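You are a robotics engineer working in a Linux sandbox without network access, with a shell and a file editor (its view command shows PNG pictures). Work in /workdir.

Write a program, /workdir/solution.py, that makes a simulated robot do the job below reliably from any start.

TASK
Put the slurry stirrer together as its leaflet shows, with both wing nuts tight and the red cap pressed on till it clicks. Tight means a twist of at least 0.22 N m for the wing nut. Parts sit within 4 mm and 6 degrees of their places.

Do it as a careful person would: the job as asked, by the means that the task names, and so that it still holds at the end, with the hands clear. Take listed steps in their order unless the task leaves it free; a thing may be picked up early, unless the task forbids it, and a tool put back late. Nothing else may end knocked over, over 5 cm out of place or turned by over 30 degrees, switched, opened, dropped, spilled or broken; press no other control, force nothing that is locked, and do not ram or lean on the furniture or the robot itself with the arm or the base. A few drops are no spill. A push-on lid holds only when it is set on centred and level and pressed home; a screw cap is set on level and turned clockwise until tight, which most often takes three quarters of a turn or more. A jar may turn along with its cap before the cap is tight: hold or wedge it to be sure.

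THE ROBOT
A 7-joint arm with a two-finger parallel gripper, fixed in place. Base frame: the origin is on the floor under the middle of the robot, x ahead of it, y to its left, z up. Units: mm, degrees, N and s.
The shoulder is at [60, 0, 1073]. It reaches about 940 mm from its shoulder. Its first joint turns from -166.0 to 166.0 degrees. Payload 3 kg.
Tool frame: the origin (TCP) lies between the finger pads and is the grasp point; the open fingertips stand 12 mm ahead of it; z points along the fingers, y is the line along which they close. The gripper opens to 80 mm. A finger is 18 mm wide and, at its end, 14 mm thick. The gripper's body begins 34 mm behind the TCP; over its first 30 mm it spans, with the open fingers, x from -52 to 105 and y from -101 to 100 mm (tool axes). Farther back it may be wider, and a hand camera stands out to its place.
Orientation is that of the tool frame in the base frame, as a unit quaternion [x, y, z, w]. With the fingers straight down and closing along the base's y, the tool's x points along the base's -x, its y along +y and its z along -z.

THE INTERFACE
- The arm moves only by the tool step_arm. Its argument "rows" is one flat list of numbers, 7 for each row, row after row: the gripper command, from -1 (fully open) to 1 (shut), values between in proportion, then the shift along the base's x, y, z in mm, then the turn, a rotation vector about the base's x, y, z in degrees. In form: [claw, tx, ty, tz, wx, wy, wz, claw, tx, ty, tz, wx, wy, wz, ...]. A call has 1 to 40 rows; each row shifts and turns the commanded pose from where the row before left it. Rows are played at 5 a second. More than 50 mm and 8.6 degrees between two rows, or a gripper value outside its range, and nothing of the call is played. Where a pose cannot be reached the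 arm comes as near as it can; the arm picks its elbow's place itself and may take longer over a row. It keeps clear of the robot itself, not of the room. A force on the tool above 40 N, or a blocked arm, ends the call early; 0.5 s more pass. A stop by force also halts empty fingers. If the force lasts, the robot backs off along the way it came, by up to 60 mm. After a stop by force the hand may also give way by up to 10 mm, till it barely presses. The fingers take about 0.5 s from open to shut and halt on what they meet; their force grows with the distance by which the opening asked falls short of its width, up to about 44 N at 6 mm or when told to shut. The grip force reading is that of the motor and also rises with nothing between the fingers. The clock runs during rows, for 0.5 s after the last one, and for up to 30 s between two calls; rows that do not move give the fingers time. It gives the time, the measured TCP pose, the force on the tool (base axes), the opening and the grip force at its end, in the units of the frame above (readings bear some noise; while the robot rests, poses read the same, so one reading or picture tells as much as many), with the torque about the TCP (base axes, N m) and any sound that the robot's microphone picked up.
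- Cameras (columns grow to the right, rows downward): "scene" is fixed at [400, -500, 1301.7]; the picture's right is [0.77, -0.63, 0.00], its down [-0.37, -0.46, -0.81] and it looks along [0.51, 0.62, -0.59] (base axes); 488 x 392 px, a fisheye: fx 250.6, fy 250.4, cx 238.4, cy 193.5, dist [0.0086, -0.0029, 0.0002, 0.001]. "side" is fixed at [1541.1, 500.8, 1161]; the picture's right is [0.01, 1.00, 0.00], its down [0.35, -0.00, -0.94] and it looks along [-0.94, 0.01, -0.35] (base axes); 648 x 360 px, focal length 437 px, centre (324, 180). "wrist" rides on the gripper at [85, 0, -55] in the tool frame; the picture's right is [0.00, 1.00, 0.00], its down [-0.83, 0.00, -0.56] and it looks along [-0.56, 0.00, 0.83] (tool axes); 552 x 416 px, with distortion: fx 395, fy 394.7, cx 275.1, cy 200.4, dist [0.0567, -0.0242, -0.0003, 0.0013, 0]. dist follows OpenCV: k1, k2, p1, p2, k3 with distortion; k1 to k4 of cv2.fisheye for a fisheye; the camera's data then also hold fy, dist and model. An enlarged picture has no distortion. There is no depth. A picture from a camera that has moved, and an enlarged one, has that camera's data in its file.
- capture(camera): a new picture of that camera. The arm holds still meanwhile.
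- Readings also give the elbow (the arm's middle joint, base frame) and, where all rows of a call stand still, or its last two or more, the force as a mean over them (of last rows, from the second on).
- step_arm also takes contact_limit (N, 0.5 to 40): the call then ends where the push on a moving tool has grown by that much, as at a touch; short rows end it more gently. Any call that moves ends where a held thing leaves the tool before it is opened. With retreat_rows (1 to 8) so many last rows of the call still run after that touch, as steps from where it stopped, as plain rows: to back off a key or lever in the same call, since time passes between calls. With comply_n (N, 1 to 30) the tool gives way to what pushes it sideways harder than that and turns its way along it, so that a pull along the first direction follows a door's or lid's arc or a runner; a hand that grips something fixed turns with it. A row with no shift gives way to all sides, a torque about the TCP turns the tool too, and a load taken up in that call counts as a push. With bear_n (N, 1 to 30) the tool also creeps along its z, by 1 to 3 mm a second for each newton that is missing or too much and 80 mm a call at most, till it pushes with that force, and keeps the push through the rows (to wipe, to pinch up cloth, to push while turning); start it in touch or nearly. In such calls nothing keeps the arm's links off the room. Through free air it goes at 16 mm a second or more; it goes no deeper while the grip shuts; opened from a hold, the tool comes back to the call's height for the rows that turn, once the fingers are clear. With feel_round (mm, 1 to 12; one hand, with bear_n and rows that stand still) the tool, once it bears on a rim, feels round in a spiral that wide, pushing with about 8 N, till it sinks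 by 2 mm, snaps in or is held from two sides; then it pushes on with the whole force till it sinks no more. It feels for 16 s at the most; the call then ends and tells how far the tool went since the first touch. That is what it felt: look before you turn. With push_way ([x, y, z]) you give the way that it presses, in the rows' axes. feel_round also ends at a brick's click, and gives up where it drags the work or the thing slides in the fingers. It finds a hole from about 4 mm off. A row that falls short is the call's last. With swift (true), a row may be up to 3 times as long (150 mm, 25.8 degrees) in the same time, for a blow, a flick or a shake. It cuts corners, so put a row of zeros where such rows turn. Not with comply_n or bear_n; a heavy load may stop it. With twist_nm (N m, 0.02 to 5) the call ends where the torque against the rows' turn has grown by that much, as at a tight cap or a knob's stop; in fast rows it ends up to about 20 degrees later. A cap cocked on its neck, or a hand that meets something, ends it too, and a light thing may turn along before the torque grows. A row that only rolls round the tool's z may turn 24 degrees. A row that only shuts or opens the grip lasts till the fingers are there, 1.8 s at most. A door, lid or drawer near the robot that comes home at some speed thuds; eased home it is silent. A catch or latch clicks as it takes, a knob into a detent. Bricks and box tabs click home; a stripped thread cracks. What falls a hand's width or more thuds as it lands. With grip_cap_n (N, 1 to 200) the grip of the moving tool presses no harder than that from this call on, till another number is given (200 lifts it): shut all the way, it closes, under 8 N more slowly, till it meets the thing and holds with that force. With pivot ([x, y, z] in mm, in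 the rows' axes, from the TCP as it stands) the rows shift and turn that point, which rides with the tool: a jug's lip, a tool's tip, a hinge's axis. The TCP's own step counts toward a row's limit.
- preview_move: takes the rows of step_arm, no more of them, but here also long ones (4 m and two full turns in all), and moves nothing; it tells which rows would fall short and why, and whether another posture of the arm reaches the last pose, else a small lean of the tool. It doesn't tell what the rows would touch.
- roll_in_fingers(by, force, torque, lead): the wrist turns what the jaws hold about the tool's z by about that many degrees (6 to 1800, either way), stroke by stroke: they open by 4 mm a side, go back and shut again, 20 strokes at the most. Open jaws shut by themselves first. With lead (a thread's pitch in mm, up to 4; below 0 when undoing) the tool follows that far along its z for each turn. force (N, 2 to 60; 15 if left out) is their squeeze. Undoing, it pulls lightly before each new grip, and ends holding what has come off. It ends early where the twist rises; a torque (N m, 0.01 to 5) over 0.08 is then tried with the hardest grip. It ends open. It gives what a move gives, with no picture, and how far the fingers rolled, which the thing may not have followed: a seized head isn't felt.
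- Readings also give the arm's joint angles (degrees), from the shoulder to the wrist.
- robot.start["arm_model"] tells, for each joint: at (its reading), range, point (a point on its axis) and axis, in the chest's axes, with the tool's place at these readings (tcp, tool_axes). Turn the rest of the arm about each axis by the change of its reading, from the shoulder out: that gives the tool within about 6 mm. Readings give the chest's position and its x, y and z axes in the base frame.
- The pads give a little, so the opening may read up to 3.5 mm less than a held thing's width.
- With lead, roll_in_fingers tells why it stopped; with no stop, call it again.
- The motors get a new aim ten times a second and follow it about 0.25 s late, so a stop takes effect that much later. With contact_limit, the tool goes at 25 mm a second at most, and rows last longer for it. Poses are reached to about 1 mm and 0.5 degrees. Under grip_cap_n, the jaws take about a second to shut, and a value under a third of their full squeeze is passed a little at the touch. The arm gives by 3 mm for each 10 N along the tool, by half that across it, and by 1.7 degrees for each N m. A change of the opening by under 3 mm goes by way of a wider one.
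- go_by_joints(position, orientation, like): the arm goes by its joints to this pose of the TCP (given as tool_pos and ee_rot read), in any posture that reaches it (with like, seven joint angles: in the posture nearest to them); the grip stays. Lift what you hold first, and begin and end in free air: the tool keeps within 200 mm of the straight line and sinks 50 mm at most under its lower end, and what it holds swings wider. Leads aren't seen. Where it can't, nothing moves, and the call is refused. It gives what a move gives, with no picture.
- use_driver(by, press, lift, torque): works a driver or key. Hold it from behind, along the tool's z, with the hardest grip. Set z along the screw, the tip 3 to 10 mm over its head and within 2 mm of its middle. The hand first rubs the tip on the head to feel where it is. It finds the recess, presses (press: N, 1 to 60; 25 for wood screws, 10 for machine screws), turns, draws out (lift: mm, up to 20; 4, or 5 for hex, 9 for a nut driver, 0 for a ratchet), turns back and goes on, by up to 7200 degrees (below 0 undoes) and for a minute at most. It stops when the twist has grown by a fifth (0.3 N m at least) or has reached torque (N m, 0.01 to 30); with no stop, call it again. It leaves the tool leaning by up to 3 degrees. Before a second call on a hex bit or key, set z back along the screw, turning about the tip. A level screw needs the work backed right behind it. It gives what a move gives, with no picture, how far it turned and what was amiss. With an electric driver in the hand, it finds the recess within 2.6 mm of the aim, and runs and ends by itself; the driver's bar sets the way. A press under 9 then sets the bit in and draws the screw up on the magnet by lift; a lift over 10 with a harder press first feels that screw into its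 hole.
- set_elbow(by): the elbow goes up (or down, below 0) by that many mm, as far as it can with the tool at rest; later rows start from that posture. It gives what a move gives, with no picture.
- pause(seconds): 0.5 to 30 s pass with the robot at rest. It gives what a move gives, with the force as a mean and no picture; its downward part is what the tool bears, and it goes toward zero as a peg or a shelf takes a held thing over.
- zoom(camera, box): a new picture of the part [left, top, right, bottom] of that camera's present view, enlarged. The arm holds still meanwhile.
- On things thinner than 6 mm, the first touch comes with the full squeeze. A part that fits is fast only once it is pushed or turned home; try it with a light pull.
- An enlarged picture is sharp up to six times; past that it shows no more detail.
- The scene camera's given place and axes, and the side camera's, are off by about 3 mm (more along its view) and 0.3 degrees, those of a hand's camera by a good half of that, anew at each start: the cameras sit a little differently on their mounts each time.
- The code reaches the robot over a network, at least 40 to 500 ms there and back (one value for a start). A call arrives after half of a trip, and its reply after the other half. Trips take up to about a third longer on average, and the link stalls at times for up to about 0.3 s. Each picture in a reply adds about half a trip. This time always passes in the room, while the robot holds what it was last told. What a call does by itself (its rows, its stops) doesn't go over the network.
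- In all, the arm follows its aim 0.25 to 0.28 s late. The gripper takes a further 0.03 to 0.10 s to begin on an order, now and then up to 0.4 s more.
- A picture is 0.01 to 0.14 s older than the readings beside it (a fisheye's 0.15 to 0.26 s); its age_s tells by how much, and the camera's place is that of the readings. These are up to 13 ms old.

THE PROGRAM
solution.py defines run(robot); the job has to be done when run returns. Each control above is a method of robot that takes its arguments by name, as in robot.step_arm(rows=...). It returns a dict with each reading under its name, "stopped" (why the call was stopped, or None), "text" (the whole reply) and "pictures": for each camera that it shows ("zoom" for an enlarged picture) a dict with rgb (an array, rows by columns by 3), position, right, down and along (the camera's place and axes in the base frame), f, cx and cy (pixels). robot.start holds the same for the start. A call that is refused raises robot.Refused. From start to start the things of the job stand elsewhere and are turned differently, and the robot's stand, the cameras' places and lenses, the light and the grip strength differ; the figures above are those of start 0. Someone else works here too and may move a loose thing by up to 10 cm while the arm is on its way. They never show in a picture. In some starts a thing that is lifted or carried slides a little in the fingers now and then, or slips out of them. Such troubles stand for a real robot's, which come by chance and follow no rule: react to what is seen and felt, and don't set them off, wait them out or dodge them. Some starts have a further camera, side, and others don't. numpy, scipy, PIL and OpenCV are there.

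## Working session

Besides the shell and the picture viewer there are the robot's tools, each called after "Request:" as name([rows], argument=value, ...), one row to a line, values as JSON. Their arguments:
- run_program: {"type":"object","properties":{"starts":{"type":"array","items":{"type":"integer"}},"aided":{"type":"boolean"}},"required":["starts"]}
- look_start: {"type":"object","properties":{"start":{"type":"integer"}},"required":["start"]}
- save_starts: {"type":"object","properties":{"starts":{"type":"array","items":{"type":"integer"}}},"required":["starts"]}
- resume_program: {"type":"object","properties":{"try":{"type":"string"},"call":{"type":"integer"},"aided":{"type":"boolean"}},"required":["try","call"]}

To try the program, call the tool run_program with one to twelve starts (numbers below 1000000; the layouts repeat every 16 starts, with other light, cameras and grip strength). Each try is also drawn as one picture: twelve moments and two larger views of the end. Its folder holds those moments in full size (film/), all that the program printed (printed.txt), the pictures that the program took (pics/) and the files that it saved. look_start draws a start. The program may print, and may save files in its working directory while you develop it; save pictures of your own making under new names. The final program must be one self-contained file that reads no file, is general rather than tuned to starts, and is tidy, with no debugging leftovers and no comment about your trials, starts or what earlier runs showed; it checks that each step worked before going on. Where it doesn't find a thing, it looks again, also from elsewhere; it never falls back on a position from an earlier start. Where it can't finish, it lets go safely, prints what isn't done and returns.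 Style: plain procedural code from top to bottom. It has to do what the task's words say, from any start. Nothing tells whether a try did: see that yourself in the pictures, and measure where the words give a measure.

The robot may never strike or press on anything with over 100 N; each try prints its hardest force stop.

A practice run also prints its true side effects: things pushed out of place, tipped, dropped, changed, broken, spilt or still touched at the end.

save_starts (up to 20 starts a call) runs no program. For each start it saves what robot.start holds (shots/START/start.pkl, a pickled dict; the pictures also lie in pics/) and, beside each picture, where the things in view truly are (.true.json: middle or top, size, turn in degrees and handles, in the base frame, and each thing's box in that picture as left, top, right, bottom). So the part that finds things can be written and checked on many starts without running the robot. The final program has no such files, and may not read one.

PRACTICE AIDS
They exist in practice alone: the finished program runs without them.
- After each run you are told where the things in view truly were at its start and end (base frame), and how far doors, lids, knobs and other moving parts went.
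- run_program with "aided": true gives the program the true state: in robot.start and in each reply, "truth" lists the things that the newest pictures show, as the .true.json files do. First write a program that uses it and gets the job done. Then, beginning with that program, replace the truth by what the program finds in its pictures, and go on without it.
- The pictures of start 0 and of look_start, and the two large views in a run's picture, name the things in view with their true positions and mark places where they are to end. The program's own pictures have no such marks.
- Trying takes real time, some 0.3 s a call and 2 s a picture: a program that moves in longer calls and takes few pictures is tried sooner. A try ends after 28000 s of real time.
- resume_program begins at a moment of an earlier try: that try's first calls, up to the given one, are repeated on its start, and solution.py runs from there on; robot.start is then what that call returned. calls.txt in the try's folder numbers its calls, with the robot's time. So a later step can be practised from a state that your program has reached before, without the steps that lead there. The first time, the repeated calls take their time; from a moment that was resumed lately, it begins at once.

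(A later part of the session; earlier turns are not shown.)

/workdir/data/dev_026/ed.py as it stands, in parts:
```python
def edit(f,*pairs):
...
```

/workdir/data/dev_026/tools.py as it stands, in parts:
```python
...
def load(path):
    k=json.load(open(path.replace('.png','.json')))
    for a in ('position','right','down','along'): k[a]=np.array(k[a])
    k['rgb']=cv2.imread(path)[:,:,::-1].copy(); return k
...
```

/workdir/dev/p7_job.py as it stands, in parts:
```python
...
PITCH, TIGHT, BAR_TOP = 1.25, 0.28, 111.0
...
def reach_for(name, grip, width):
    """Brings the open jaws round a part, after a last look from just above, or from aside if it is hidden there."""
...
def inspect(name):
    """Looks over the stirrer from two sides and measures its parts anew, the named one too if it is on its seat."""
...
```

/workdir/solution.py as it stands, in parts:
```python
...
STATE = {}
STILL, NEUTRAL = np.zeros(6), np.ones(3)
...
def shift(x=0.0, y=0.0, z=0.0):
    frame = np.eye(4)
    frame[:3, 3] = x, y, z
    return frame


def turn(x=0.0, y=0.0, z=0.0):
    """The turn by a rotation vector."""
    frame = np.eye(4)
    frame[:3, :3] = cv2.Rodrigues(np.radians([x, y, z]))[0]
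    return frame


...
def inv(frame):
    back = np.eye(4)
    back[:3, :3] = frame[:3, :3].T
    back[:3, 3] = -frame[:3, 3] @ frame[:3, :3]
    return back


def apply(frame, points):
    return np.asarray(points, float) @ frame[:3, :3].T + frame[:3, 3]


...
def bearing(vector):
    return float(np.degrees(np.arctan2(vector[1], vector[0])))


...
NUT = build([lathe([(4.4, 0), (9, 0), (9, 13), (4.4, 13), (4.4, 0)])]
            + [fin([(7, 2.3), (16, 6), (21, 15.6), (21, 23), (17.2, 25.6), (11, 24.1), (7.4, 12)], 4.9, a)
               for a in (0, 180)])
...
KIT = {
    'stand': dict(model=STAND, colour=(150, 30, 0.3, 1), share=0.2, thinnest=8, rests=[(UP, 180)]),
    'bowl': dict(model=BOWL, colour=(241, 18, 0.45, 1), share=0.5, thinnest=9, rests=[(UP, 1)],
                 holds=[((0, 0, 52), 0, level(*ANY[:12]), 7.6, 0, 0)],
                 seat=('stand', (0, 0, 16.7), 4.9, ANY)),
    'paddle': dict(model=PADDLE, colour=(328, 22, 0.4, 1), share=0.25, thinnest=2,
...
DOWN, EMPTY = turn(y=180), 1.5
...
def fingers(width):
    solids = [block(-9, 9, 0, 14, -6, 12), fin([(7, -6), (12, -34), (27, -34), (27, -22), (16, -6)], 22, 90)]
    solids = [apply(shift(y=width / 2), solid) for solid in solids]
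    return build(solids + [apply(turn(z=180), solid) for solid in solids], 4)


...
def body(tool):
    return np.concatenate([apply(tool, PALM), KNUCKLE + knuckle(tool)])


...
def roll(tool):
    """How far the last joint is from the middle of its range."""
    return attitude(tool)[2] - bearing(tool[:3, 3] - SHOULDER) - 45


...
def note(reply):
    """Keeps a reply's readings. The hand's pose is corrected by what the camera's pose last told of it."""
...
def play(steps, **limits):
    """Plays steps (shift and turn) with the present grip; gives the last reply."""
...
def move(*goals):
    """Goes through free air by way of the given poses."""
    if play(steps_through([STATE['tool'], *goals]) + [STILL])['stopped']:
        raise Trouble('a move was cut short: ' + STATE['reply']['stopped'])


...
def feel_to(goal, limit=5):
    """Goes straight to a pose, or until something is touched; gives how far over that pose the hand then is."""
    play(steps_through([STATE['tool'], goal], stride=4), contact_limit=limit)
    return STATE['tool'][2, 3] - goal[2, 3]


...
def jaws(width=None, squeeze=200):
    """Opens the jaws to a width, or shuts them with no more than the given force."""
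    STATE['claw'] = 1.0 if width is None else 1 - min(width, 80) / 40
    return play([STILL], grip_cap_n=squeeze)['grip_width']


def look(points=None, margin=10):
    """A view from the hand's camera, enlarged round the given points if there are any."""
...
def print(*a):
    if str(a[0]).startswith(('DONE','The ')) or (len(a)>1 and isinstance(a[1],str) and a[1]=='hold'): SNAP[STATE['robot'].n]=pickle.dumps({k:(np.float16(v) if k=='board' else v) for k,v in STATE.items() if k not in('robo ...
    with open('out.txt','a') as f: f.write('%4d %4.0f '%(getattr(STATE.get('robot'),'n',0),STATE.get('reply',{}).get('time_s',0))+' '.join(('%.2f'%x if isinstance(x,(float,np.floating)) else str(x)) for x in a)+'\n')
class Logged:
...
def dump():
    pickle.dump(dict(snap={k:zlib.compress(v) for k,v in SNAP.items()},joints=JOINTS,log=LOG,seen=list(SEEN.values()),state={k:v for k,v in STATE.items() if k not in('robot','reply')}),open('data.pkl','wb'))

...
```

```bash
cd /workdir; cat dev/p7_job.py
```

```text
# ---------------------------------------------------------------- taking, carrying and putting on

PITCH, TIGHT, BAR_TOP = 1.25, 0.28, 111.0
SEARCH = [np.zeros(3)] + [apply(turn(z=a), [r, 0, 0]) for r in (1.6, 3.2) for a in (0, 180, 60, 240, 120, 300)]


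def track(name, starts, views, spread, axes=np.eye(4), slid=()):
    """Finds a part near the first of some poses; if it isn't clearly there, then near the others too.

    The poses in slid are only tried where the picture makes them likely.
    """
    model = KIT[name]['model']
    first = refine(model, starts[0], views, spread, [name], axes)
    if first[1] > 0.52:
        return first
    others = starts[1:] + slide_to_match(name, model, [*starts, *slid], views[0])[:4]
    best = max((refine(model, start, views, spread, [name], axes) for start in others), default=first,
               key=lambda item: item[1])
    return best if best[1] > first[1] + 0.04 else first


def check_grip():
    """Measures how the held part sits in the fingers; tells how far its axis has moved there."""
    name, grip = STATE['held'], STATE['grip']
    view = look(apply(STATE['tool'] @ grip, KIT[name]['model']['points']), 6)
    slips = [shift(z=down) for down in (0, 5, 10, 16, 22, 28)]
    slips += [shift(z=5) @ turn(*change) @ shift(z=-5) for sign in (1, -1) for change in sign * np.array(
        [(0, a, 0) for a in (4, 8, 12, 18, 25)] + [(12, 0, 0), (0, 0, 12)])]
    pose, score = track(name, [view['tool'] @ slip @ grip for slip in slips], [view], (3, 2, 3, 3, 8, 5), view['tool'])
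    print(name, 'in hand', difference(inv(view['tool']) @ pose, grip), 'score', score)  # DEV
    if score < 0.25:
        raise Trouble('it does not sit in the fingers as it should')
    STATE['grip'] = inv(view['tool']) @ pose
    return np.linalg.norm(apply(STATE['grip'] - grip, [0 * UP, 50 * UP]), axis=1).max()


def last_look(name):
    """Measures a part once more before it is grasped."""
    pose = STATE['poses'][name]
    seen, score = track(name, [pose], [look(apply(pose, KIT[name]['model']['points']))], (5, 5, 1, 2, 2, 5))
    print(name, 'before the grasp', difference(seen, pose), 'score', score)  # DEV
    if score < 0.3 or np.abs(difference(seen, pose)).max() > 8:
        raise Trouble('it is no longer where it was')
    STATE['poses'][name] = seen


def reach_for(name, grip, width):
    """Brings the open jaws round a part, after a last look from just above, or from aside if it is hidden there."""
    pose = STATE['poses'][name]
    middle, above = apply(pose, KIT[name]['model']['points'].mean(0)), shift(z=55) @ pose @ inv(grip)
    aside = screened(middle, above @ MOUNT, relief(STATE['clutter'])) and go_and_face(middle, 220)
    if aside:
        last_look(name)
    STATE['failed'].append(pose @ inv(grip))
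    jaws(width + SPARE)
    travel(above)
    if not aside:
        last_look(name)
    tool = turn(z=difference(STATE['poses'][name], pose)[5]) @ above
    tool[:3, 3] = apply(STATE['poses'][name], inv(grip)[:3, 3])
    settle(shift(z=55) @ tool, 0.8)
    if np.abs(difference(shift(z=55) @ tool, STATE['tool'])).max() > 3:
        print('   off by', difference(shift(z=55) @ tool, STATE['tool']), STATE['reply']['joint angles'])  # DEV
        raise Trouble('the arm does not reach it this way')
    lower_to(tool, 5, 8)
    tips, part = apply(tool, fingers(round(width))['points']), apply(pose, KIT[name]['model']['points'])
    if tips[:, 2].min() < part[:, 2].min() + 1.8 and not STATE['reply']['stopped']:
        feel_to(shift(z=-4) @ tool, 2)
    print(name, 'reached, off by', difference(STATE['tool'], tool), STATE['reply']['ft_force'])  # DEV


def take(name):
    """Picks a part up, closing on it gently at first."""
    grip, width = choose_hold(name)
    reach_for(name, grip, width)
    reading = jaws(squeeze=14)
    print(name, 'grasp width', reading, 'of', width, 'force', STATE['reply']['gripper_force'], STATE['reply']['ft_force'])  # DEV
    if reading > width - 5:
        reading = jaws()
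    if not EMPTY < reading < width + 4:
        raise Trouble('the fingers did not close on it')
    STATE['failed'].pop()
    grip = inv(STATE['tool']) @ STATE['poses'].pop(name)
    if abs(grip[1, 2]) < 0.5:
        grip = shift(z=5) @ swing(grip[:3, 2], grip[:3, 2] * [1, 0, 1]) @ shift(z=-5) @ grip
    STATE.update(held=name, grip=grip)
    move(shift(z=30) @ STATE['tool'])
    print(name, 'lifted', STATE['reply']['grip_width'], STATE['reply']['gripper_force'])  # DEV
    if reading < width - 5:
        raise Trouble('it turned as the fingers closed')
    if not screened(STATE['tool'][:3, 3], STATE['tool'] @ MOUNT, relief(STATE['clutter'])):
        check_grip()


def let_go():
    """Opens the jaws a little and lifts the hand clear."""
    name, STATE['held'] = STATE['held'], None
    if name:
        STATE['poses'][name] = STATE['tool'] @ STATE['grip']
    jaws(STATE['reply']['grip_width'] + SPARE)
    move(shift(z=60) @ STATE['tool'])


def set_down():
    """Stands the held part on a free, flat spot, or else back where it was taken from."""
    name, grip = STATE['held'], STATE['grip']
    cost, goal = best_rest(name, grip, STATE['reply']['grip_width'], obstacles())
    tool = (STATE['taken'] if goal is None else goal) @ inv(grip)
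    travel(shift(z=30) @ tool)
    feel_to(shift(z=-20) @ tool, 3)
    print(name, 'set down; cost', cost, 'lowest', apply(STATE['tool'] @ grip, KIT[name]['model']['points'])[:, 2].min() - STATE['floor'])  # DEV
    let_go()


def raise_over_board(goal):
    """Carries a small part low to an open spot of the board, and only there raises it and turns it like the goal."""
    maps, start, options = obstacles(), STATE['tool'], []
    for spot, room in free_spots(maps):
        there = shift(*(spot - start[:3, 3])[:2]) @ start
        raised = shift(*(there - goal)[:2, 3]) @ goal
        if max(strain(there), strain(raised)) < 0.7:
            ends = crossing(there, maps)
            way, aside = np.linalg.norm((there - start)[:2, 3]), abs(apply(inv(STATE['poses']['stand']), spot)[1])
            options.append((ends[0][2, 3] + 0.1 * way + 0.4 * aside - 1.5 * room, ends, raised))
    if options:
        _, ends, raised = min(options, key=lambda option: option[0])
        print('   staging', apply(inv(STATE['poses']['stand']), ends[1][:3, 3]))  # DEV
        move(*ends)
        travel(raised)


def aim(name):
    """Hovers over a part's seat and measures the grip and, if it is in sight, the seat.

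    Gives the hand's pose for the seated part.
    """
    under, tip, depth, _ = KIT[name]['seat']
    model, base = KIT[under]['model'], STATE['poses'][under]
    for _ in range(3):
        cost, heading = best_seat(name, STATE['grip'], STATE['reply']['grip_width'], obstacles())
        if cost == np.inf:
            break
        hover = shift(z=depth + 25) @ seat_of(name, heading) @ inv(STATE['grip'])
        if radius_of(KIT[name]['model']) < 100 and STATE['tool'][2, 3] < hover[2, 3] - 70:
            raise_over_board(hover)
        travel(hover)
        if check_grip() > 3:
            continue
        view = look(apply(base, model['points'] if name in ORDER[:3] else [tip, np.subtract(tip, 25 * UP)]))
        count = len(visible_edges(model, inv(camera_of(view)) @ base, view, 5, screens_of(view, [under]))[0])  # DEV
        if len(visible_edges(model, inv(camera_of(view)) @ base, view, 5, screens_of(view, [under]))[0]) > 70:
            seen, score = refine(model, base, [view], (2, 2, 0.3, 0.1, 0.1, 1), [under])
            print(name, 'base', under, difference(seat_of(name, heading, seen), seat_of(name, heading)), count, 'score', score)  # DEV
            if score < 0.22:
                raise Trouble(f'the {under} is no longer where it was')
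            base = seen
        return seat_of(name, heading, base) @ inv(STATE['grip'])
    raise Trouble('it has shifted in the fingers')


def insert(name):
    """Lowers the held part on to its seat, feeling round for the way in where it catches, and centres it in its play."""
    depth = KIT[name]['seat'][2]
    for _ in range(2):
        tool = aim(name)
        settle(shift(z=depth + 6) @ tool, 0.3)
        for offset in SEARCH:
            goal = shift(*offset) @ tool
            if offset.any():
                move(shift(z=STATE['tool'][2, 3] + 3 - goal[2, 3]) @ goal)
            short = feel_to(shift(z=-7) @ goal) - 7
            print(name, 'insert', offset[:2], 'short', short, 'off', difference(STATE['tool'], tool), STATE['reply']['ft_force'])  # DEV
            if not STATE['reply']['stopped'] or short < -4:
                break
            if short < 3:
                play([[*(apply(STATE['poses']['stand'], PLACES[name]) - seat_of(name)[:3, 3])[:2], 0, 0, 0, 0]])
                return
        move(shift(z=depth + 20 + tool[2, 3] - STATE['tool'][2, 3]) @ STATE['tool'])
    raise Trouble('it does not go on')


def start_thread():
    """Turns the held nut half round on its stud, and tries with a light pull whether the thread holds."""
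    pivot = (STATE['tool'] @ STATE['grip'] - STATE['tool'])[:3, 3]
    play([[0, 0, -1.5, 0, 0, 0]])
    print('thread push', STATE['reply']['ft_force'])  # DEV
    play([[0, 0, -PITCH / 48, 0, 0, -7.5]] * 24, pivot=[float(number) for number in pivot], twist_nm=0.25)
    print('thread turned', STATE['reply']['ft_force'], STATE['reply']['ft_torque'])  # DEV
    play([[0, 0, 2, 0, 0, 0]] * 2)
    pull = note(STATE['robot'].pause(seconds=1))['mean force'][2]
    print('thread pull', pull, STATE['reply']['text'].replace('\n', ' | '))  # DEV
    if pull > -1.5:
        raise Trouble('the thread did not catch')
    play([[0, 0, -2.5, 0, 0, 0]])


def tighten():
    """Turns the held nut on by small steps; tells whether it came to resist steadily with more than is asked for."""
    torques = []
    while len(torques) < 28 and roll(STATE['tool']) > -140 and np.sum(np.array(torques[-6:]) > TIGHT) < 4:
        torques.append(play([[0, 0, 0, 0, 0, -3], STILL, STILL])['ft_torque'][2])
    print('   tighten', np.array(torques), STATE['reply']['grip_width'], STATE['reply']['ft_force'])  # DEV
    return np.sum(np.array(torques[-6:]) > TIGHT) >= 4


def run_down(name):
    """Screws a started nut down by half turns until it is tight, holding its hub so that the pads drive its wings."""
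    nut = STATE['poses'][name]
    nut = STATE['poses'][name] = shift(*nut[:3, 3]) @ turn(z=bearing(nut[:3, 0]))
    over = STATE['floor'] + BAR_TOP + 17 - nut[2, 3]
    grips = [inv(turn(z=heading) @ shift(z=over) @ DOWN) for heading in (0, 180)]
    reach_for(name, min(grips, key=lambda grip: abs(roll(nut @ inv(grip)) - 50)), 42)
    for _ in range(18):
        if not 14 < jaws() < 22:
            raise Trouble('the fingers lost the nut')
        rows = int(np.ceil((roll(STATE['tool']) + 90) / 22.5))
        stopped = play([[0, 0, 0, 0, 0, -(roll(STATE['tool']) + 90) / rows]] * rows, twist_nm=0.13)['stopped']
        print('stroke w', STATE['reply']['grip_width'], apply(inv(STATE['poses']['stand']), STATE['tool'][:3, 3]), STATE['reply']['ft_force'], STATE['reply']['ft_torque'])  # DEV
        if stopped and tighten():
            STATE['poses'][name] = STATE['tool'] @ shift(z=17) @ DOWN @ turn(z=35)
            return
        jaws(42 + SPARE)
        if roll(STATE['tool']) < -30:
            play([[0, 0, 0, 0, 0, 22.5]] * 8)
    raise Trouble('it does not get tight')


def press_cap():
    """Presses the held cap down until it has clicked."""
    pushed = 0
    while 'snap' not in STATE['heard'] and 'click' not in STATE['heard']:
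        if pushed > 20 or STATE['reply']['ft_force'][2] > 28:
            play([[0, 0, pushed, 0, 0, 0]])
            raise Trouble('it did not click')
        pushed += 1.5
        play([[0, 0, -1.5, 0, 0, 0], STILL])
    play([[0, 0, -2, 0, 0, 0], STILL])
    print('cap pressed', pushed, STATE['reply']['ft_force'])  # DEV
    play([[0, 0, pushed + 2, 0, 0, 0]])


# ---------------------------------------------------------------- checking, and the job as a whole

PLACES = {'bowl': (0, 0, 11.8), 'paddle': (0, 0, 15.5), 'bar': (0, 0, POST_TOP), 'first nut': (-POST_X, 0, BAR_TOP),
          'second nut': (POST_X, 0, BAR_TOP), 'crank': (0, 0, 113.5), 'cap': (0, 0, 129.5)}


def in_place(name, higher=0):
    """Whether a part sits where the leaflet has it, or up to so much higher."""
    if name not in STATE['poses']:
        return False
    pose = inv(STATE['poses']['stand']) @ STATE['poses'][name]
    offset = pose[:3, 3] - PLACES[name]
    return np.linalg.norm(offset - np.clip(offset[2], 0, higher) * UP) < 3.5 and angle(pose[:3, 2], UP) < 5.5


def inspect(name):
    """Looks over the stirrer from two sides and measures its parts anew, the named one too if it is on its seat."""
    stand, views, near = STATE['poses']['stand'], [], []
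    pose = STATE['poses'].setdefault(name, seat_of(name))
    for side in (1, -1):
        other = camera_of(views[0])[:3, 2] if views else None
        if go_and_face(apply(stand, 70 * UP), 320, stand[:3, :3] @ [0.35 * side, 0.6, -1], other=other):
            views.append(look(apply(stand, STAND['points']), 20))
            near.append(look(apply(pose, KIT[name]['model']['points']), 15))
    seen, score = refine(STAND, stand, views, (5, 5, 0.1, 0.01, 0.01, 3), ['stand'])
    print('stand', difference(seen, stand), 'score', score)  # DEV
    if score < 0.3:
        del STATE['poses'][name]
        find_stand()
        raise Trouble('the stand has moved')
    put_stand(seen)
    for part in STATE['seats']:
        found, score = refine(KIT[part]['model'], STATE['poses'][part], views, (2, 2, 0.5, 1, 1, 3), [part])
        print('   ', part, difference(found, STATE['poses'][part]), 'score', score)  # DEV
        if score > 0.3:
            STATE['poses'][part], STATE['seats'][part] = found, inv(seen) @ found
    starts = [pose, shift(*apply(seen, PLACES[name]) - pose[:3, 3]) @ pose]
    turned = [start @ turn(z=heading) for start in starts for heading in range(10, 360, 10)]
    pose, score = track(name, starts, near, (3, 3, 3, 4, 4, 6), slid=turned)
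    print(name, 'inspected at', apply(inv(seen), pose[:3, 3]), 'tilt', angle(pose[:3, 2], UP), 'yaw', bearing((inv(seen) @ pose)[:3, 0]), 'score', score)  # DEV
    STATE['poses'][name] = pose
    if score < 0.3:
        del STATE['poses'][name]


def put_on(name):
    """Does the next thing that a part needs; tells whether it is then in its place, and fast if it has to be."""
    if name not in STATE['poses']:
        survey([name])
    if name not in STATE['poses']:
        raise Trouble('it is nowhere to be seen')
    if 'nut' in name and in_place(name, 9):
        run_down(name)
        let_go()
        inspect(name)
        return in_place(name)
    if name != 'cap' and in_place(name):
        return True
    take(name)
    if best_seat(name, STATE['grip'], STATE['reply']['grip_width'], obstacles())[0] == np.inf:
        set_down()
        model = KIT[name]['model']
        pose = examine(name, model, apply(STATE['poses'].pop(name), model['points']).mean(0))
        if pose is not None:
            STATE['poses'][name] = pose
        return False
    STATE['heard'] = ''
    insert(name)
    if 'nut' in name:
        start_thread()
    if name == 'cap':
        press_cap()
    let_go()
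    inspect(name)
    return 'nut' not in name and in_place(name)


def free_hand():
    """Sets down what the hand holds, unless that is stuck fast, and lifts the hand clear."""
    if STATE['held'] and feel_to(shift(z=45) @ STATE['tool'], 6) > -5:
        set_down()
    else:
        let_go()


def persist(step, what):
    """Repeats a step until it tells that it worked; the step learns whether the last try ended in trouble."""
    troubles, troubled = [], False
    for _ in range(20):
        try:
            if step(troubled):
                return
            troubled = False
        except (Trouble, STATE['robot'].Refused) as trouble:
            print(f'The {what}: {trouble}.')
            troubles, troubled = [*troubles, str(trouble)], True
            if troubles[-4:] == [str(trouble)] * 4:
                break
    raise Trouble(f'the {what} could not be dealt with')


def get_ready(_):
    find_stand()
    calibrate()
    survey(ORDER)
    return True


def fit_part(name, troubled):
    if troubled:
        free_hand()
        STATE['poses'].pop(name, None)
        inspect(name)
    if not put_on(name):
        return False
    seat = inv(STATE['poses']['stand']) @ STATE['poses'][name]
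    yaw = bearing(seat[:3, 0])
    STATE['seats'][name] = seat @ turn(z={'bowl': -yaw, 'paddle': wrap(yaw, 90) - yaw}.get(name, 0))
    put_stand(STATE['poses']['stand'])
    STATE['failed'] = []
    print('DONE', name)  # DEV
    return True


def run(robot):
    STATE.update(robot=robot, mount=MOUNT, bias=np.zeros(6), gains=NEUTRAL, claw=-1.0, held=None, poses={}, seats={},
                 clutter=np.zeros((0, 3)), floor=TABLE_GUESS, board=np.zeros((CELLS, CELLS)), failed=[], heard='')
    note(robot.start)
    try:
        persist(get_ready, 'stand')
        for name in ORDER:
            persist(functools.partial(fit_part, name), name)
    except Trouble as trouble:
        print(f'Stopping: {trouble}.')
        for release in (free_hand, let_go):
            with contextlib.suppress(Trouble, robot.Refused):
                release()
    missing = [name for name in ORDER if name not in STATE['seats'] or not in_place(name)]
    print('Not done: ' + ', '.join(missing) if missing else 'The stirrer is put together.')
```

```bash
cd /workdir; for f in mk.sh ev.sh ls.sh lg.sh x_run.py x_log.py x_drop.py mkres.py off.py t_show.py ed.py; do echo "#### $f"; cat dev/$f; done; ls runs | tail -30
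```

```text
#### mk.sh
#!/bin/sh
# builds solution.py for development: dev/mk.sh [extra files]
cd /workdir; cat dev/p1_geom.py dev/p2_kit.py dev/p3_fit.py dev/p4_arm.py dev/p5_find.py $(ls dev/p6_*.py dev/p7_*.py 2>/dev/null) dev/x_log.py "$@" > solution.py; python3 -c "exec(open('solution.py').read())"
#### ev.sh
#!/bin/sh
# events only: run, first call, last call
/workdir/dev/ls.sh $1 ${2:-0} ${3:-9999} 165 | grep -v "before the grasp.*score 0.[4-9]\| reached, off\| lifted \| in hand .*score 0.[4-9]\| insert \[0. 0.\] short -\?[012]\.\| unwound\| grasp width\|staging\|crank colour\|calibrated\|inspected.*score 0.[4-9]\|: touch|" | sed 's/ doubt 0//; s/\.00//g; s/\. / /g; s/\.\]/]/g'
#### ls.sh
#!/bin/sh
# short log: run, first call, last call
/workdir/dev/lg.sh $1 400 | awk -v a=${2:-0} -v b=${3:-9999} '$1>=a && $1<=b' | grep -v "^ *[0-9]* *[0-9]*     [a-z]\| stroke w\| thread push\| thread turned\| > stopped in row [0-9]*: touch|  \| stand \[.*score 0.[5-9]\| base .*score 0.[4-9]\| torque grew" | grep -v " preview \|inspected.*score 0.[01]\|thread pull -[3-9]" | sed 's/  */ /g; s/\[ /[/g; s/ \]/]/g; s/| lowest.*//' | cut -c1-${4:-140}
#### lg.sh
#!/bin/sh
grep -v " find \| colour \|^ *[0-9]* *[0-9]* {" /workdir/runs/$1/out.txt | sed 's/; the commanded pose.*|/|/; s/the force on the tool changed by as much as was asked/touch/; s/| tool_pos.*//' | cut -c1-${2:-170}
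#### x_run.py

_run=run
def run(robot):
    try: _run(Logged(robot))
    finally:
        for t in STATE.get('reply',{}).get('truth') or []: print(t)
        dump()
#### x_log.py

# ---- development logging
import zlib, base64, pickle, sys, time as _time, builtins
np.set_printoptions(suppress=True,precision=2,linewidth=200)
LOG=[]; SEEN={}; CAP_CALLS=1400; JOINTS=[]
SNAP={}
def print(*a):
    if str(a[0]).startswith(('DONE','The ')) or (len(a)>1 and isinstance(a[1],str) and a[1]=='hold'): SNAP[STATE['robot'].n]=pickle.dumps({k:(np.float16(v) if k=='board' else v) for k,v in STATE.items() if k not in('robot','reply')})
    with open('out.txt','a') as f: f.write('%4d %4.0f '%(getattr(STATE.get('robot'),'n',0),STATE.get('reply',{}).get('time_s',0))+' '.join(('%.2f'%x if isinstance(x,(float,np.floating)) else str(x)) for x in a)+'\n')
class Logged:
    def __init__(s,robot):
        s.robot=robot; s.start=robot.start; s.n=0
        if 'wrist' not in (s.start.get('pictures') or {}): s.start=dict(s.start,pictures=robot.capture(camera='wrist')['pictures'])
    def __getattr__(s,n):
        if n!='Refused': s.n+=1
        if s.n>CAP_CALLS: raise RuntimeError('dev: too many calls')
        return getattr(s.robot,n)
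    def step_arm(s,**k):
        if s.n>CAP_CALLS: raise RuntimeError('dev: too many calls')
        s.n+=1; r=s.robot.step_arm(**k); JOINTS.append((s.n,r['time_s'],r['tool_pos'],r['joint angles'],r['elbow'],r['grip_width'],STATE['held'])); return r
    def zoom(s,**k):
        s.n+=1; r=s.robot.zoom(**k); p=r['pictures']['zoom']
        for t in r.get('truth') or []: SEEN[(t['name'],round(t['centre'][0]/15),round(t['centre'][1]/15))]=t
        f=sys._getframe(1); names=[]
        while f and len(names)<6: names.append(f.f_code.co_name); f=f.f_back
        LOG.append(dict(tag=tuple(n for n in names[1:] if not n.startswith('<')),png=cv2.imencode('.jpg',p['rgb'],[cv2.IMWRITE_JPEG_QUALITY,97,cv2.IMWRITE_JPEG_SAMPLING_FACTOR,cv2.IMWRITE_JPEG_SAMPLING_FACTOR_444])[1],pic={a:b for a,b in p.items() if a!='rgb'},jaws=STATE['reply']['grip_width'],t=STATE['reply']['time_s'],truth=r.get('truth'),
            state={k:(dict(STATE[k]) if isinstance(STATE.get(k),dict) else STATE.get(k)) for k in ('poses','seats','held','grip','mount','floor','gains')},n=s.n))
        return r
def dump():
    pickle.dump(dict(snap={k:zlib.compress(v) for k,v in SNAP.items()},joints=JOINTS,log=LOG,seen=list(SEEN.values()),state={k:v for k,v in STATE.items() if k not in('robot','reply')}),open('data.pkl','wb'))
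#### x_drop.py

# ---- development only: lets go of parts at random, to exercise the recovery
import random
DROP={'plan':{},'count':0,'last':None}
_step=Logged.step_arm
def _dropping(s,**k):
    name=STATE['held']
    if name!=DROP['last']: DROP.update(last=name,count=0)
    if name and 'contact_limit' not in k and len(k['rows'])>7:
        DROP['count']+=1
        if name not in DROP['plan']: DROP['plan'][name]=random.choice([1,2,3,3]) if random.random()<DROP_P.get(name,0) else 0
        if DROP['plan'][name]==DROP['count'] and not (name in('bowl','bar') and DROP['count']>1):
            DROP['plan'][name]=0; r=np.reshape(k['rows'],(-1,7)).copy()
            n=max(1,len(r)-1) if DROP['count']==1 else random.randint(1,max(1,len(r)-1)); n=min(n,30)
            w=1-(STATE['reply']['grip_width']+8)/40
            r=np.r_[r[:n+1],np.zeros((6,7))]; r[n:n+4,0]=w; r[n+4:,0]=1
            out=_step(s,rows=[float(x) for x in r.ravel()]); print('FORCED DROP',name,DROP['count'],apply(inv(STATE['poses']['stand']),out['tool_pos']).round(),out['grip_width']); return out
    return _step(s,**k)
Logged.step_arm=_dropping
DROP_P={'bowl':0.2,'paddle':0.5,'bar':0.2,'first nut':0.5,'second nut':0.5,'crank':0.6,'cap':0.7}
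#### mkres.py
# mkres.py RUN CALL : builds a solution.py that goes on from a snapshot (DONE / trouble / hold) of an earlier dev run
import pickle,sys,base64,os,zlib
d=pickle.load(open(f'/workdir/runs/{sys.argv[1]}/data.pkl','rb')); print(sorted(d['snap']))
blob=base64.b64encode(d['snap'][int(sys.argv[2])]).decode(); troubled=len(sys.argv)>3
open('/tmp/x_res.py','w').write(f'''
def run(robot):
    STATE.update(pickle.loads(zlib.decompress(base64.b64decode({blob!r})))); STATE['board']=np.float32(STATE['board'])
    STATE['robot']=Logged(robot); note(robot.start); first={troubled}
    try:
        for name in ORDER:
            if name not in STATE['seats']:
                def step(troubled):
                    nonlocal first
                    troubled,first=troubled or first,False
                    return fit_part(name,troubled)
                persist(step, name)
    except Trouble as t: print('Stopping',t)
    finally: dump()
''')
os.system('/workdir/dev/mk.sh /tmp/x_res.py')
#### off.py
"""Offline helpers: load(n) -> data with views."""
import pickle,sys,time,os
sys.path.insert(0,'/workdir')
for f in ('p1_geom','p2_kit','p3_fit','p4_arm','p5_find','p6_plan'):
    if os.path.exists(f'/workdir/dev/{f}.py'): exec(compile(open(f'/workdir/dev/{f}.py').read(),f,'exec'))
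np.set_printoptions(suppress=True,precision=2,linewidth=200)
STATE.update(overrun=0,mount=MOUNT,held=None,poses={},clutter=np.zeros((0,3)),bias=np.zeros(6))
def view_of(e):
    p=dict(e['pic']); p['rgb']=cv2.imdecode(e['png'],1)
    c=shift(*p['position']); c[:3,:3]=Rotation.from_matrix(np.c_[p['right'],p['down'],p['along']]).as_matrix()
    v=make_view(p,c@inv(MOUNT),e['jaws']); v['raw']=p['rgb']; v['tag']=e['tag']; return v
def load(n): return pickle.load(open(f'/workdir/data/{n}.pkl','rb'))
def sheet(ims,cols,out,scale=1):
    ims=[cv2.resize(np.ascontiguousarray(i).astype(np.uint8),None,fx=scale,fy=scale,interpolation=cv2.INTER_AREA) for i in ims]
    h=max(i.shape[0] for i in ims); w=max(i.shape[1] for i in ims); rows=-(-len(ims)//cols)
    M=np.zeros((rows*h,cols*w,3),np.uint8)
    for k,i in enumerate(ims):
        if i.ndim==2: i=np.dstack([i]*3)
        M[k//cols*h:k//cols*h+i.shape[0],k%cols*w:k%cols*w+i.shape[1]]=i
    cv2.imwrite('/workdir/v/'+out,M[...,::-1])
def draw(v,model,pose,im=None,col=(0,255,255)):
    im=v['raw'].copy() if im is None else im
    P=inv(camera_of(v))@pose; pts,_=visible_edges(model,P,v,4)
    for u in pixels(v,apply(P,pts)): cv2.circle(im,(int(round(u[0])),int(round(u[1]))),1,col,-1)
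    return im
def label(im,t): cv2.putText(im,t,(4,30),0,1.0,(255,255,0),2); return im
def restore(e):
    STATE.update({k:(dict(v) if isinstance(v,dict) else v) for k,v in e['state'].items()})
def run_data(r): return pickle.load(open(f'/workdir/runs/{r}/data.pkl','rb'))
def snap(d,n):
    import zlib
    STATE.update(pickle.loads(zlib.decompress(d['snap'][n]))); STATE['board']=np.float32(STATE['board'])
def clmap(out='cl.png'):
    S=STATE['poses']['stand']; C=apply(inv(S),STATE['clutter']); im=np.zeros((600,1200,3),np.uint8)
    B=apply(inv(S),middles(np.argwhere((STATE['board']>0)&(STATE['board']<3))))
    for q in B: cv2.circle(im,(int(500+q[0]),int(280-q[1])),0,(90,90,90),-1)
    for q in C[np.argsort(C[:,2])]:
        cv2.circle(im,(int(500+q[0]),int(280-q[1])),1,tuple(int(c) for c in cv2.applyColorMap(np.uint8([[np.clip(q[2]*1.2,0,255)]]),cv2.COLORMAP_JET)[0,0]),-1)
    for k,p in STATE['poses'].items():
        for q in apply(inv(S)@p,KIT[k]['model']['points'][::7]): cv2.circle(im,(int(500+q[0]),int(280-q[1])),0,(255,255,255),-1)
    cv2.imwrite('/workdir/v/'+out,im)
#### t_show.py
# t_show.py out cols scale RUN:call[:name] ...   draws the logged zooms with all known models
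exec(open('/workdir/dev/off.py').read())
ims=[]; cache={}
for a in sys.argv[4:]:
    r,n=a.split(':')[:2]
    if r not in cache: cache[r]=run_data(r)
    e=min(cache[r]['log'],key=lambda e:abs(e['n']-int(n))); restore(e); v=view_of(e); im=v['raw'].copy()
    P=dict(STATE['poses'])
    if STATE['held']: P[STATE['held']]=v['tool']@STATE['grip']
    for k in a.split(':')[2:]:
        if k in P: draw(v,KIT[k]['model'],P[k],im)
    ims.append(label(im,'%s:%d %s'%(r[-2:],e['n'],e['tag'][0][:9])))
sheet(ims,int(sys.argv[2]),sys.argv[1],float(sys.argv[3]))
#### ed.py
def edit(f,*pairs):
    p='/workdir/dev/'+f; s=open(p).read()
    for a,b in pairs:
        if isinstance(a,tuple):
            i=s.index(a[0]); j=s.index(a[1],i) if a[1] else len(s); s=s[:i]+b+s[j:]
        else:
            assert s.count(a)==1,(f,a,s.count(a)); s=s.replace(a,b)
    open(p,'w').write(s)
016_start29
016_start30
017_start1
018_start6
018_start7
019_start7
020_start7
021_start32
021_start33
021_start35
021_start37
021_start41
021_start42
021_start43
021_start46
022_start42
023_start32
024_start32
025_start32
025_start33
025_start37
025_start42
026_start32
026_start33
026_start37
026_start42
027_start34
027_start36
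027_start38
027_start40
```

```bash
cd /workdir; dev/ls.sh 027_start34 200 330 230
```

```text
 200 333 bar hold 38 [91. 0. 16.] cost 55.25 doubt 0 pick [-6. -4. 137.] place [-5. -5. 135.] at [0. -0. 97.] tilt 0
 205 358 bar before the grasp [-0.02 -0.08 0.94 0.63 -0.96 0.09] score 0.66
 207 362 bar reached, off by [0.41 0.69 1.23 -0.29 -0.05 -0.16] [0.4, 0.4, 0.2]
 208 364 bar grasp width 37.90 of 38 force 14.90 [0.7, 0.5, -1.0]
 210 366 bar lifted 37.80 35.40
 211 366 bar in hand [0.93 -0.29 -0.39 0.01 0.55 -0.06] score 0.65
 213 369 bar in hand [-0.1 -0.1 0.01 0.58 0.02 0.06] score 0.71
 219 376 bar insert [0. 0.] short -0.50 off [-0.82 -0.32 -0.5 -0.12 -0.04 0.29] [0.8, -0.2, 0.4]
 229 389 bar inspected at [-0.77 0.15 96.46] tilt 0.58 yaw -179.81 score 0.73
 229 389 DONE bar
 230 389 first nut hold 18 [0. -0. 15.] cost 22.56 doubt 0 pick [-0. 0. 163.] place [-0. -0. 195.] at [-102. -0. 118.] tilt 0
 235 407 first nut before the grasp [-0.59 -0.34 0.1 -0.22 -0.92 -0.05] score 0.55
 237 411 first nut reached, off by [-0.19 -0.58 -0.75 -0.11 -0.19 -0.03] [0.2, -0.4, 0.2]
 238 413 first nut grasp width 17.40 of 18 force 14.30 [0.2, -0.2, 0.2]
 240 415 first nut lifted 16.90 36.00
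 241 415 first nut in hand [-0.29 0.71 -0.31 -0.08 -0.51 -0.12] score 0.51
 241 415 staging [-222.63 -16.24 88.66]
 245 423 first nut in hand [-0.14 -0.02 0.12 0.12 0.04 0.46] score 0.58
 251 429 first nut insert [0. 0.] short 0.22 off [0.14 0.38 0.22 0.21 -0.13 -0.18] [0.3, -0.5, 0.3]
 266 448 first nut inspected at [-102.01 -0.35 117.83] tilt 0.85 yaw 61.25 score 0.56
 270 459 first nut before the grasp [-0.73 -0.3 -0.05 0.26 -0.17 -0.5] score 0.58
 273 464 first nut reached, off by [-0.49 0.22 -4.16 0.07 0.14 0.32] [-0.6, -0.1, -0.2]
 303 499 tighten [-0.03 -0.01 0. 0.02 0.04 0.01 -0.03 0.05 -0.05 0.05 0.1 0.11 0.15 0.16 0.24 0.2 0.26 0.23 0.2 0.21 0.18 0.22 0.18 0.15 0.16 0.16 0.22 0.23] 17.60 [2.4, -1.2, 0.4]
 326 528 tighten [-0.02 -0.02 0. 0.03 0.03 0.04 0.04 0.06 0.12 0.22 0.16 0.21 0.21 0.29 0.27 0.26 0.31 0.35 0.3] 17.40 [-0.3, 0.5, 0.4]
```

```bash
cd /workdir; awk '$1>=245 && $1<=360' runs/027_start34/out.txt | sed 's/; the commanded pose.*|/|/' | cut -c1-260; echo; awk '$1>=245 && $1<=420' runs/027_start36/out.txt | grep -i "thread\|stroke\|tighten\|nut" | sed 's/; the commanded pose.*|/|/' | cut -c1-200 | head -40
```

```text
 245  423 first nut in hand [-0.14 -0.02  0.12  0.12  0.04  0.46] score 0.58
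 246  423 first nut base stand [-0.55 -0.71  0.07  0.    0.    0.24] 76 score 0.50
 251  429    > stopped in row 4: the force on the tool changed by as much as was asked|  [0.3, -0.5, 0.3] 16.90
 251  429 first nut insert [0. 0.] short 0.22 off [ 0.14  0.38  0.22  0.21 -0.13 -0.18] [0.3, -0.5, 0.3]
 253  430 thread push [-1.1, -0.3, 1.5]
 254  436 thread turned [1.3, -0.6, 1.9] [0.02, 0.02, 0.01]
 256  438 thread pull -5.57 time_s: 438.2 | tool_pos: [304.7, 583.6, 890.3] | ee_rot: [-0.131, 0.991, 0.0, 0.003] | ft_force: [4.1, 3.6, -5.0] | mean force: [4.38, 3.92, -5.57] | ft_torque: [0.04, 0.01, -0.03] | grip_width: 16.9 | gripper_force: 36.1 | joint a
 266  448 stand [-0.1   0.04 -0.01  0.   -0.   -0.04] score 0.64
 266  448     bowl [-0.15 -0.13  0.22 -0.03  0.04  0.08] score 0.59
 266  448     paddle [-0.09 -0.16  0.22 -0.09 -0.01  0.03] score 0.55
 266  448     bar [ 0.03  0.05 -0.09  0.07 -0.14 -0.03] score 0.75
 266  448 first nut inspected at [-102.01   -0.35  117.83] tilt 0.85 yaw 61.25 score 0.56
 270  459 first nut before the grasp [-0.73 -0.3  -0.05  0.26 -0.17 -0.5 ] score 0.58
 273  464 first nut reached, off by [-0.49  0.22 -4.16  0.07  0.14  0.32] [-0.6, -0.1, -0.2]
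 275  467    > stopped in row 4: the torque grew by the amount asked|  [1.7, 0.0, 0.0] 17.60
 275  467 stroke w 17.60 [-102.31   -0.83  123.76] [1.7, 0.0, 0.0] [0.01, 0.05, 0.03]
 303  499    tighten [-0.03 -0.01  0.    0.02  0.04  0.01 -0.03  0.05 -0.05  0.05  0.1   0.11  0.15  0.16  0.24  0.2   0.26  0.23  0.2   0.21  0.18  0.22  0.18  0.15  0.16  0.16  0.22  0.23] 17.60 [2.4, -1.2, 0.4]
 307  506    > stopped in row 8: the torque grew by the amount asked|  [0.8, 0.4, 0.6] 17.40
 307  506 stroke w 17.40 [-101.89   -1.39  123.66] [0.8, 0.4, 0.6] [0.0, -0.01, 0.07]
 326  528    tighten [-0.02 -0.02  0.    0.03  0.03  0.04  0.04  0.06  0.12  0.22  0.16  0.21  0.21  0.29  0.27  0.26  0.31  0.35  0.3 ] 17.40 [-0.3, 0.5, 0.4]
 335  537 stand [-0.23  0.12  0.01  0.   -0.   -0.08] score 0.64
 335  537     bowl [-0.05 -0.03  0.17  0.02 -0.03 -0.32] score 0.59
 335  537     paddle [-0.09 -0.01  0.21  0.08 -0.02 -0.02] score 0.55
 335  537     bar [ 1.39 -1.11  0.01  0.05  0.01 -0.21] score 0.74
 335  537 first nut inspected at [-102.11    3.    111.21] tilt 1.14 yaw 93.29 score 0.30
 335  537 DONE first nut
 337  542 unwound [119.8, -8.9, -63.3, 128.3, -9.2, 56.2, -13.1] [54.7, -7.3, 0.1, 122.8, 0.4, 64.7, -20.4]
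 338  542 second nut hold 42 [-0. -0. 21.] cost 11.60 doubt 0 pick [ 0.  0. 66.] place [ -0.  -0. 180.] at [102.  -0. 118.] tilt 0
 343  560 second nut before the grasp [-0.49  0.63 -1.44 -0.04 -0.33 -0.3 ] score 0.57
 344  564 second nut reached, off by [ 0.41 -0.14 -1.13 -0.   -0.13  0.01] [-0.9, -0.4, -0.1]
 345  566 second nut grasp width 41.60 of 42 force 12.30 [-0.1, 0.2, -0.1]
 347  567 FORCED DROP second nut 1 [-182. -138.   49.] 0.00
 347  570 The second nut: it slipped out of the fingers.
 356  580 stand [-0.04 -0.02 -0.02 -0.   -0.    0.02] score 0.63
 356  580     bowl [ 0.05  0.07 -0.25  0.06  0.06  0.34] score 0.57
 356  580     paddle [ 0.05  0.02 -0.19 -0.09  0.06 -0.  ] score 0.53
 356  580     bar [ 0.07 -0.08 -0.05  0.1   0.02  0.07] score 0.75
 356  580     first nut [-0.08  0.24 -0.12  0.32  0.   -0.01] score 0.42
 356  580 second nut inspected at [102.03   0.02 118.62] tilt 5.09 yaw 5.94 score 0.08

 246  472 thread pull -5.40 time_s: 472.5 | tool_pos: [411.1, 618.3, 894.5] | ee_rot: [-0.127, 0.992, -0.011, -0.006] | ft_force: [1.6, 5.2, -5.6] | mean force: [1.8, 5.79, -5.4] | ft_torque: [0.04, -
 256  485 first nut inspected at [-102.16    0.07  117.22] tilt 0.13 yaw 149.42 score 0.59
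 260  495 first nut before the grasp [-0.91 -1.    0.65 -0.21 -0.15  0.03] score 0.64
 263  502 first nut reached, off by [ 0.89  0.25 -4.19  0.05  0.17 -0.19] [0.5, -0.3, -0.4]
 265  505 stroke w 17.40 [-101.55   -0.47  124.38] [-3.3, -2.5, 1.6] [0.06, -0.02, 0.02]
 269  513 stroke w 17.30 [-101.91   -0.97  124.08] [0.7, -0.7, -0.1] [-0.01, 0.01, 0.03]
 273  521 stroke w 17.20 [-102.19   -1.25  124.78] [-1.4, -3.3, 0.4] [-0.02, -0.03, -0.02]
 277  530 stroke w 17.30 [-101.84   -0.19  124.18] [0.2, 0.3, -2.4] [-0.02, -0.03, -0.02]
 281  538 stroke w 16.90 [-101.7    -0.47  124.58] [-2.2, 1.8, -0.7] [-0.02, -0.01, 0.01]
 285  545 stroke w 17.00 [-101.91   -0.97  125.28] [-3.2, -3.6, 2.9] [0.02, -0.01, 0.03]
 289  554 stroke w 17.40 [-101.91   -0.26  124.78] [0.8, 0.6, -2.5] [0.05, -0.03, -0.05]
 293  563 stroke w 17.50 [-101.77   -0.54  124.18] [-1.2, 2.3, 0.8] [-0.02, 0.01, -0.02]
 297  570 stroke w 17.20 [-101.77   -0.68  124.28] [-3.0, 2.0, 0.5] [0.08, -0.02, 0.02]
 301  578 stroke w 16.90 [-101.27    0.1   124.38] [2.4, 2.5, 0.9] [-0.04, -0.03, -0.05]
 305  583 stroke w 16.30 [-101.55   -0.47  124.28] [-2.6, 2.9, 0.7] [0.02, 0.04, -0.02]
 309  591 stroke w 16.20 [-101.41   -0.75  124.08] [-4.8, -2.0, 0.8] [0.07, -0.02, 0.0]
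 313  598 stroke w 16.30 [-100.85   -0.04  124.08] [-2.0, 1.6, 0.6] [0.03, 0.05, 0.04]
 341  639    tighten [ 0.12  0.12  0.14  0.19  0.31  0.27  0.34  0.29  0.17  0.2   0.21  0.18  0.17  0.12  0.04  0.06 -0.04 -0.1  -0.15  0.    0.15  0.34  0.21  0.23  0.37  0.18  0.41  0.45] 17.20 [-2
 345  645 stroke w 16.00 [-101.27    0.1   124.48] [-0.1, -0.9, 0.7] [0.05, 0.11, 0.22]
 350  652    tighten [0.32 0.26 0.3  0.67 0.95] 17.10 [3.6, -0.5, 2.0]
 359  668 first nut inspected at [-102.21   -0.04  110.4 ] tilt 0.15 yaw -75.77 score 0.61
 359  668 DONE first nut
 360  668 second nut hold 18 [ 0. -0. 15.] cost 31.03 doubt 0 pick [ -0.  -0. 139.] place [ -0.   0. 164.] at [102.  -0. 118.] tilt 0
 365  688 second nut before the grasp [-0.4  -0.57 -0.06  0.08 -0.23 -0.18] score 0.63
 367  693 second nut reached, off by [ 0.18  0.9  -0.18 -0.36 -0.2   0.12] [-0.9, 0.0, 0.4]
 368  695 second nut grasp width 17.50 of 18 force 10.80 [0.5, -0.7, 0.1]
 370  697 second nut lifted 17.00 38.20
 371  697 second nut in hand [-0.61 -0.11 -0.01  0.28 -0.35 -0.05] score 0.52
 376  708 second nut in hand [ 0.25 -0.22 -0.11  0.81  0.35  0.07] score 0.54
 377  708 second nut base stand [ 0.05  0.04  0.13  0.    0.   -0.01] 78 score 0.60
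 382  715 second nut insert [0. 0.] short 0.64 off [ 0.61 -1.11  0.64 -0.03  0.17 -0.03] [-0.1, 1.2, 0.7]
 384  717 thread push [2.2, 1.7, 1.5]
 385  723 thread turned [3.0, 3.8, -0.6] [-0.01, 0.06, 0.01]
 387  726 thread pull -5.47 time_s: 726.1 | tool_pos: [553.4, 471.8, 890.9] | ee_rot: [0.135, 0.991, 0.008, 0.0] | ft_force: [3.6, 4.9, -6.6] | mean force: [3.3, 5.17, -5.47] | ft_torque: [0.06, 0.0, 
 397  738     first nut [-0.08 -0.08 -0.15  0.07  0.13  0.05] score 0.58
 397  738 second nut inspected at [102.31  -0.18 117.72] tilt 0.21 yaw 23.70 score 0.52
 401  751 second nut before the grasp [ 0.44  0.29  0.79  0.02  0.12 -0.16] score 0.66
 404  757 second nut reached, off by [ 0.32 -0.18 -3.51  0.02  0.25  0.25] [0.1, 0.4, -0.4]
 406  761 stroke w 17.40 [101.64   0.3  124.56] [-3.6, -1.9, -0.5] [0.06, 0.01, -0.02]
 410  768 stroke w 17.50 [102.62   0.88 125.06] [0.8, -0.9, -0.7] [0.01, 0.0, -0.05]
```

```bash
cd /workdir; cp -r dev data/dev_027; cat > dev/mkexp.py <<'E'
# mkexp.py RUN SNAPCALL LOGCALL body.py : builds a solution.py that restores a state and runs body(robot)
import pickle,sys,base64,os,zlib
d=pickle.load(open(f'/workdir/runs/{sys.argv[1]}/data.pkl','rb')); print(sorted(d['snap']))
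S=pickle.loads(zlib.decompress(d['snap'][int(sys.argv[2])]))
if int(sys.argv[3]):
    e=max((e for e in d['log'] if e['n']<=int(sys.argv[3])),key=lambda e:e['n']); print('log',e['n'],e['tag']); S.update(e['state'])
blob=base64.b64encode(zlib.compress(pickle.dumps(S))).decode()
open('/tmp/x_res.py','w').write(open(sys.argv[4]).read()+f'''
def run(robot):
    STATE.update(pickle.loads(zlib.decompress(base64.b64decode({blob!r})))); STATE['board']=np.float32(STATE['board'])
    STATE['robot']=Logged(robot); note(robot.start)
    try: experiment()
    except Trouble as t: print('Stopping',t)
    finally: dump()
''')
os.system('/workdir/dev/mk.sh /tmp/x_res.py')
E
python3 - <<'E'
exec(open('dev/ed.py').read())
edit('p7_job.py',("""    tips, part = apply(tool, fingers(round(width))['points']), apply(pose, KIT[name]['model']['points'])
    if tips[:, 2].min() < part[:, 2].min() + 1.8 and not STATE['reply']['stopped']:
        feel_to(shift(z=-4) @ tool, 2)
    print(name, 'reached""","""    print(name, 'reached"""),
("""    reach_for(name, grip, width)
    reading""","""    reach_for(name, grip, width)
    tips = apply(STATE['tool'], fingers(round(width))['points'])
    lowest = apply(STATE['poses'][name], KIT[name]['model']['points'])[:, 2].min()
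    if tips[:, 2].min() < lowest + 2.2 and not STATE['reply']['stopped']:
        feel_to(shift(z=-4) @ STATE['tool'], 2)
    reading"""))
E
cat > /tmp/body.py <<'E'
def experiment():
    name='first nut'
    STATE['claw']=-1.0
    S=STATE['poses']['stand']
    STATE['poses'][name]=S@shift(-102.01,-0.35,117.83)@turn(z=61.25)
    nut = STATE['poses'][name]
    nut = STATE['poses'][name] = shift(*nut[:3, 3]) @ turn(z=bearing(nut[:3, 0]))
    over = STATE['floor'] + BAR_TOP + 17 - nut[2, 3]
    grips = [inv(turn(z=heading) @ shift(z=over) @ DOWN) for heading in (0, 180)]
    reach_for(name, min(grips, key=lambda grip: abs(roll(nut @ inv(grip)) - 50)), 42)
    for k in range(4):
        print('w',jaws(),'roll',roll(STATE['tool']))
        T=[]
        while roll(STATE['tool'])>-90:
            r=play([[0,0,0,0,0,-10],STILL]); T.append(r['ft_torque'][2])
            if T[-1]>0.45: break
        print(np.array(T),r['ft_force'],[t for t in (r.get('truth') or []) if 'nut' in t['name']])
        jaws(56); 
        v=look(apply(nut,NUT['points']))
        if roll(STATE['tool']) < -30: play([[0, 0, 0, 0, 0, 22.5]] * 8)
    move(shift(z=60)@STATE['tool']); inspect(name)
E
python3 dev/mkexp.py 027_start34 230 266 /tmp/body.py; sed -n 262,270p runs/027_start34/calls.txt | cut -c1-120
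```

```text
[90, 120, 121, 150, 151, 160, 200, 229, 230, 335, 338, 347, 385, 501, 502, 513, 648, 776, 904, 1038]
log 266 ('inspect', 'put_on', 'fit_part', 'persist', 'run')
262 444.2 s zoom
263 444.3 s zoom
264 447.5 s step_arm
265 447.5 s zoom
266 447.6 s zoom
267 449.0 s step_arm
268 453.4 s step_arm
269 458.9 s step_arm
270 459.0 s zoom
```

Request:
resume_program(try="027_start34", call=266, aided=true)

```text
start 34: the program ran to its end; ended at 569 s after 103 calls; force stops 0; side effects: none; picture: runs/028_start34/film.png
truly, at the start (base frame, mm): small stirrer bowl middle [223.0, 672.0, 795.0], turned -45.0 degrees; stirrer paddle middle [547.0, 377.0, 820.0], turned -25.0 degrees; bridge bar middle [271.0, 405.0, 766.0], turned -43.0 degrees; crank middle [282.0, 284.0, 779.0], turned 104.0 degrees; wing nut middle [151.0, 542.0, 772.0], turned 156.0 degrees; wing nut middle [59.0, 541.0, 772.0], turned 163.0 degrees; shaft cap middle [346.0, 243.0, 768.0], turned -159.0 degrees; plywood work board middle [342.0, 476.0, 754.0], turned -45.0 degrees; stirrer stand middle [377.0, 511.0, 819.0], turned -45.0 degrees; stirrer leaflet middle [807.0, 136.0, 883.0], turned -28.0 degrees
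truly, at the end (base frame, mm): small stirrer bowl middle [376.0, 512.0, 807.0], turned -30.0 degrees; stirrer paddle middle [376.0, 512.0, 836.0], turned 46.0 degrees; bridge bar middle [376.0, 512.0, 863.0], turned -45.0 degrees; crank middle [281.0, 284.0, 779.0], turned 105.0 degrees; wing nut middle [150.0, 542.0, 772.0], turned 156.0 degrees; wing nut middle [304.0, 583.0, 887.0], turned 15.0 degrees; shaft cap middle [346.0, 243.0, 768.0], turned -159.0 degrees; stirrer stand middle [377.0, 511.0, 819.0], turned -45.0 degrees; plywood work board middle [341.0, 476.0, 754.0], turned -45.0 degrees
```

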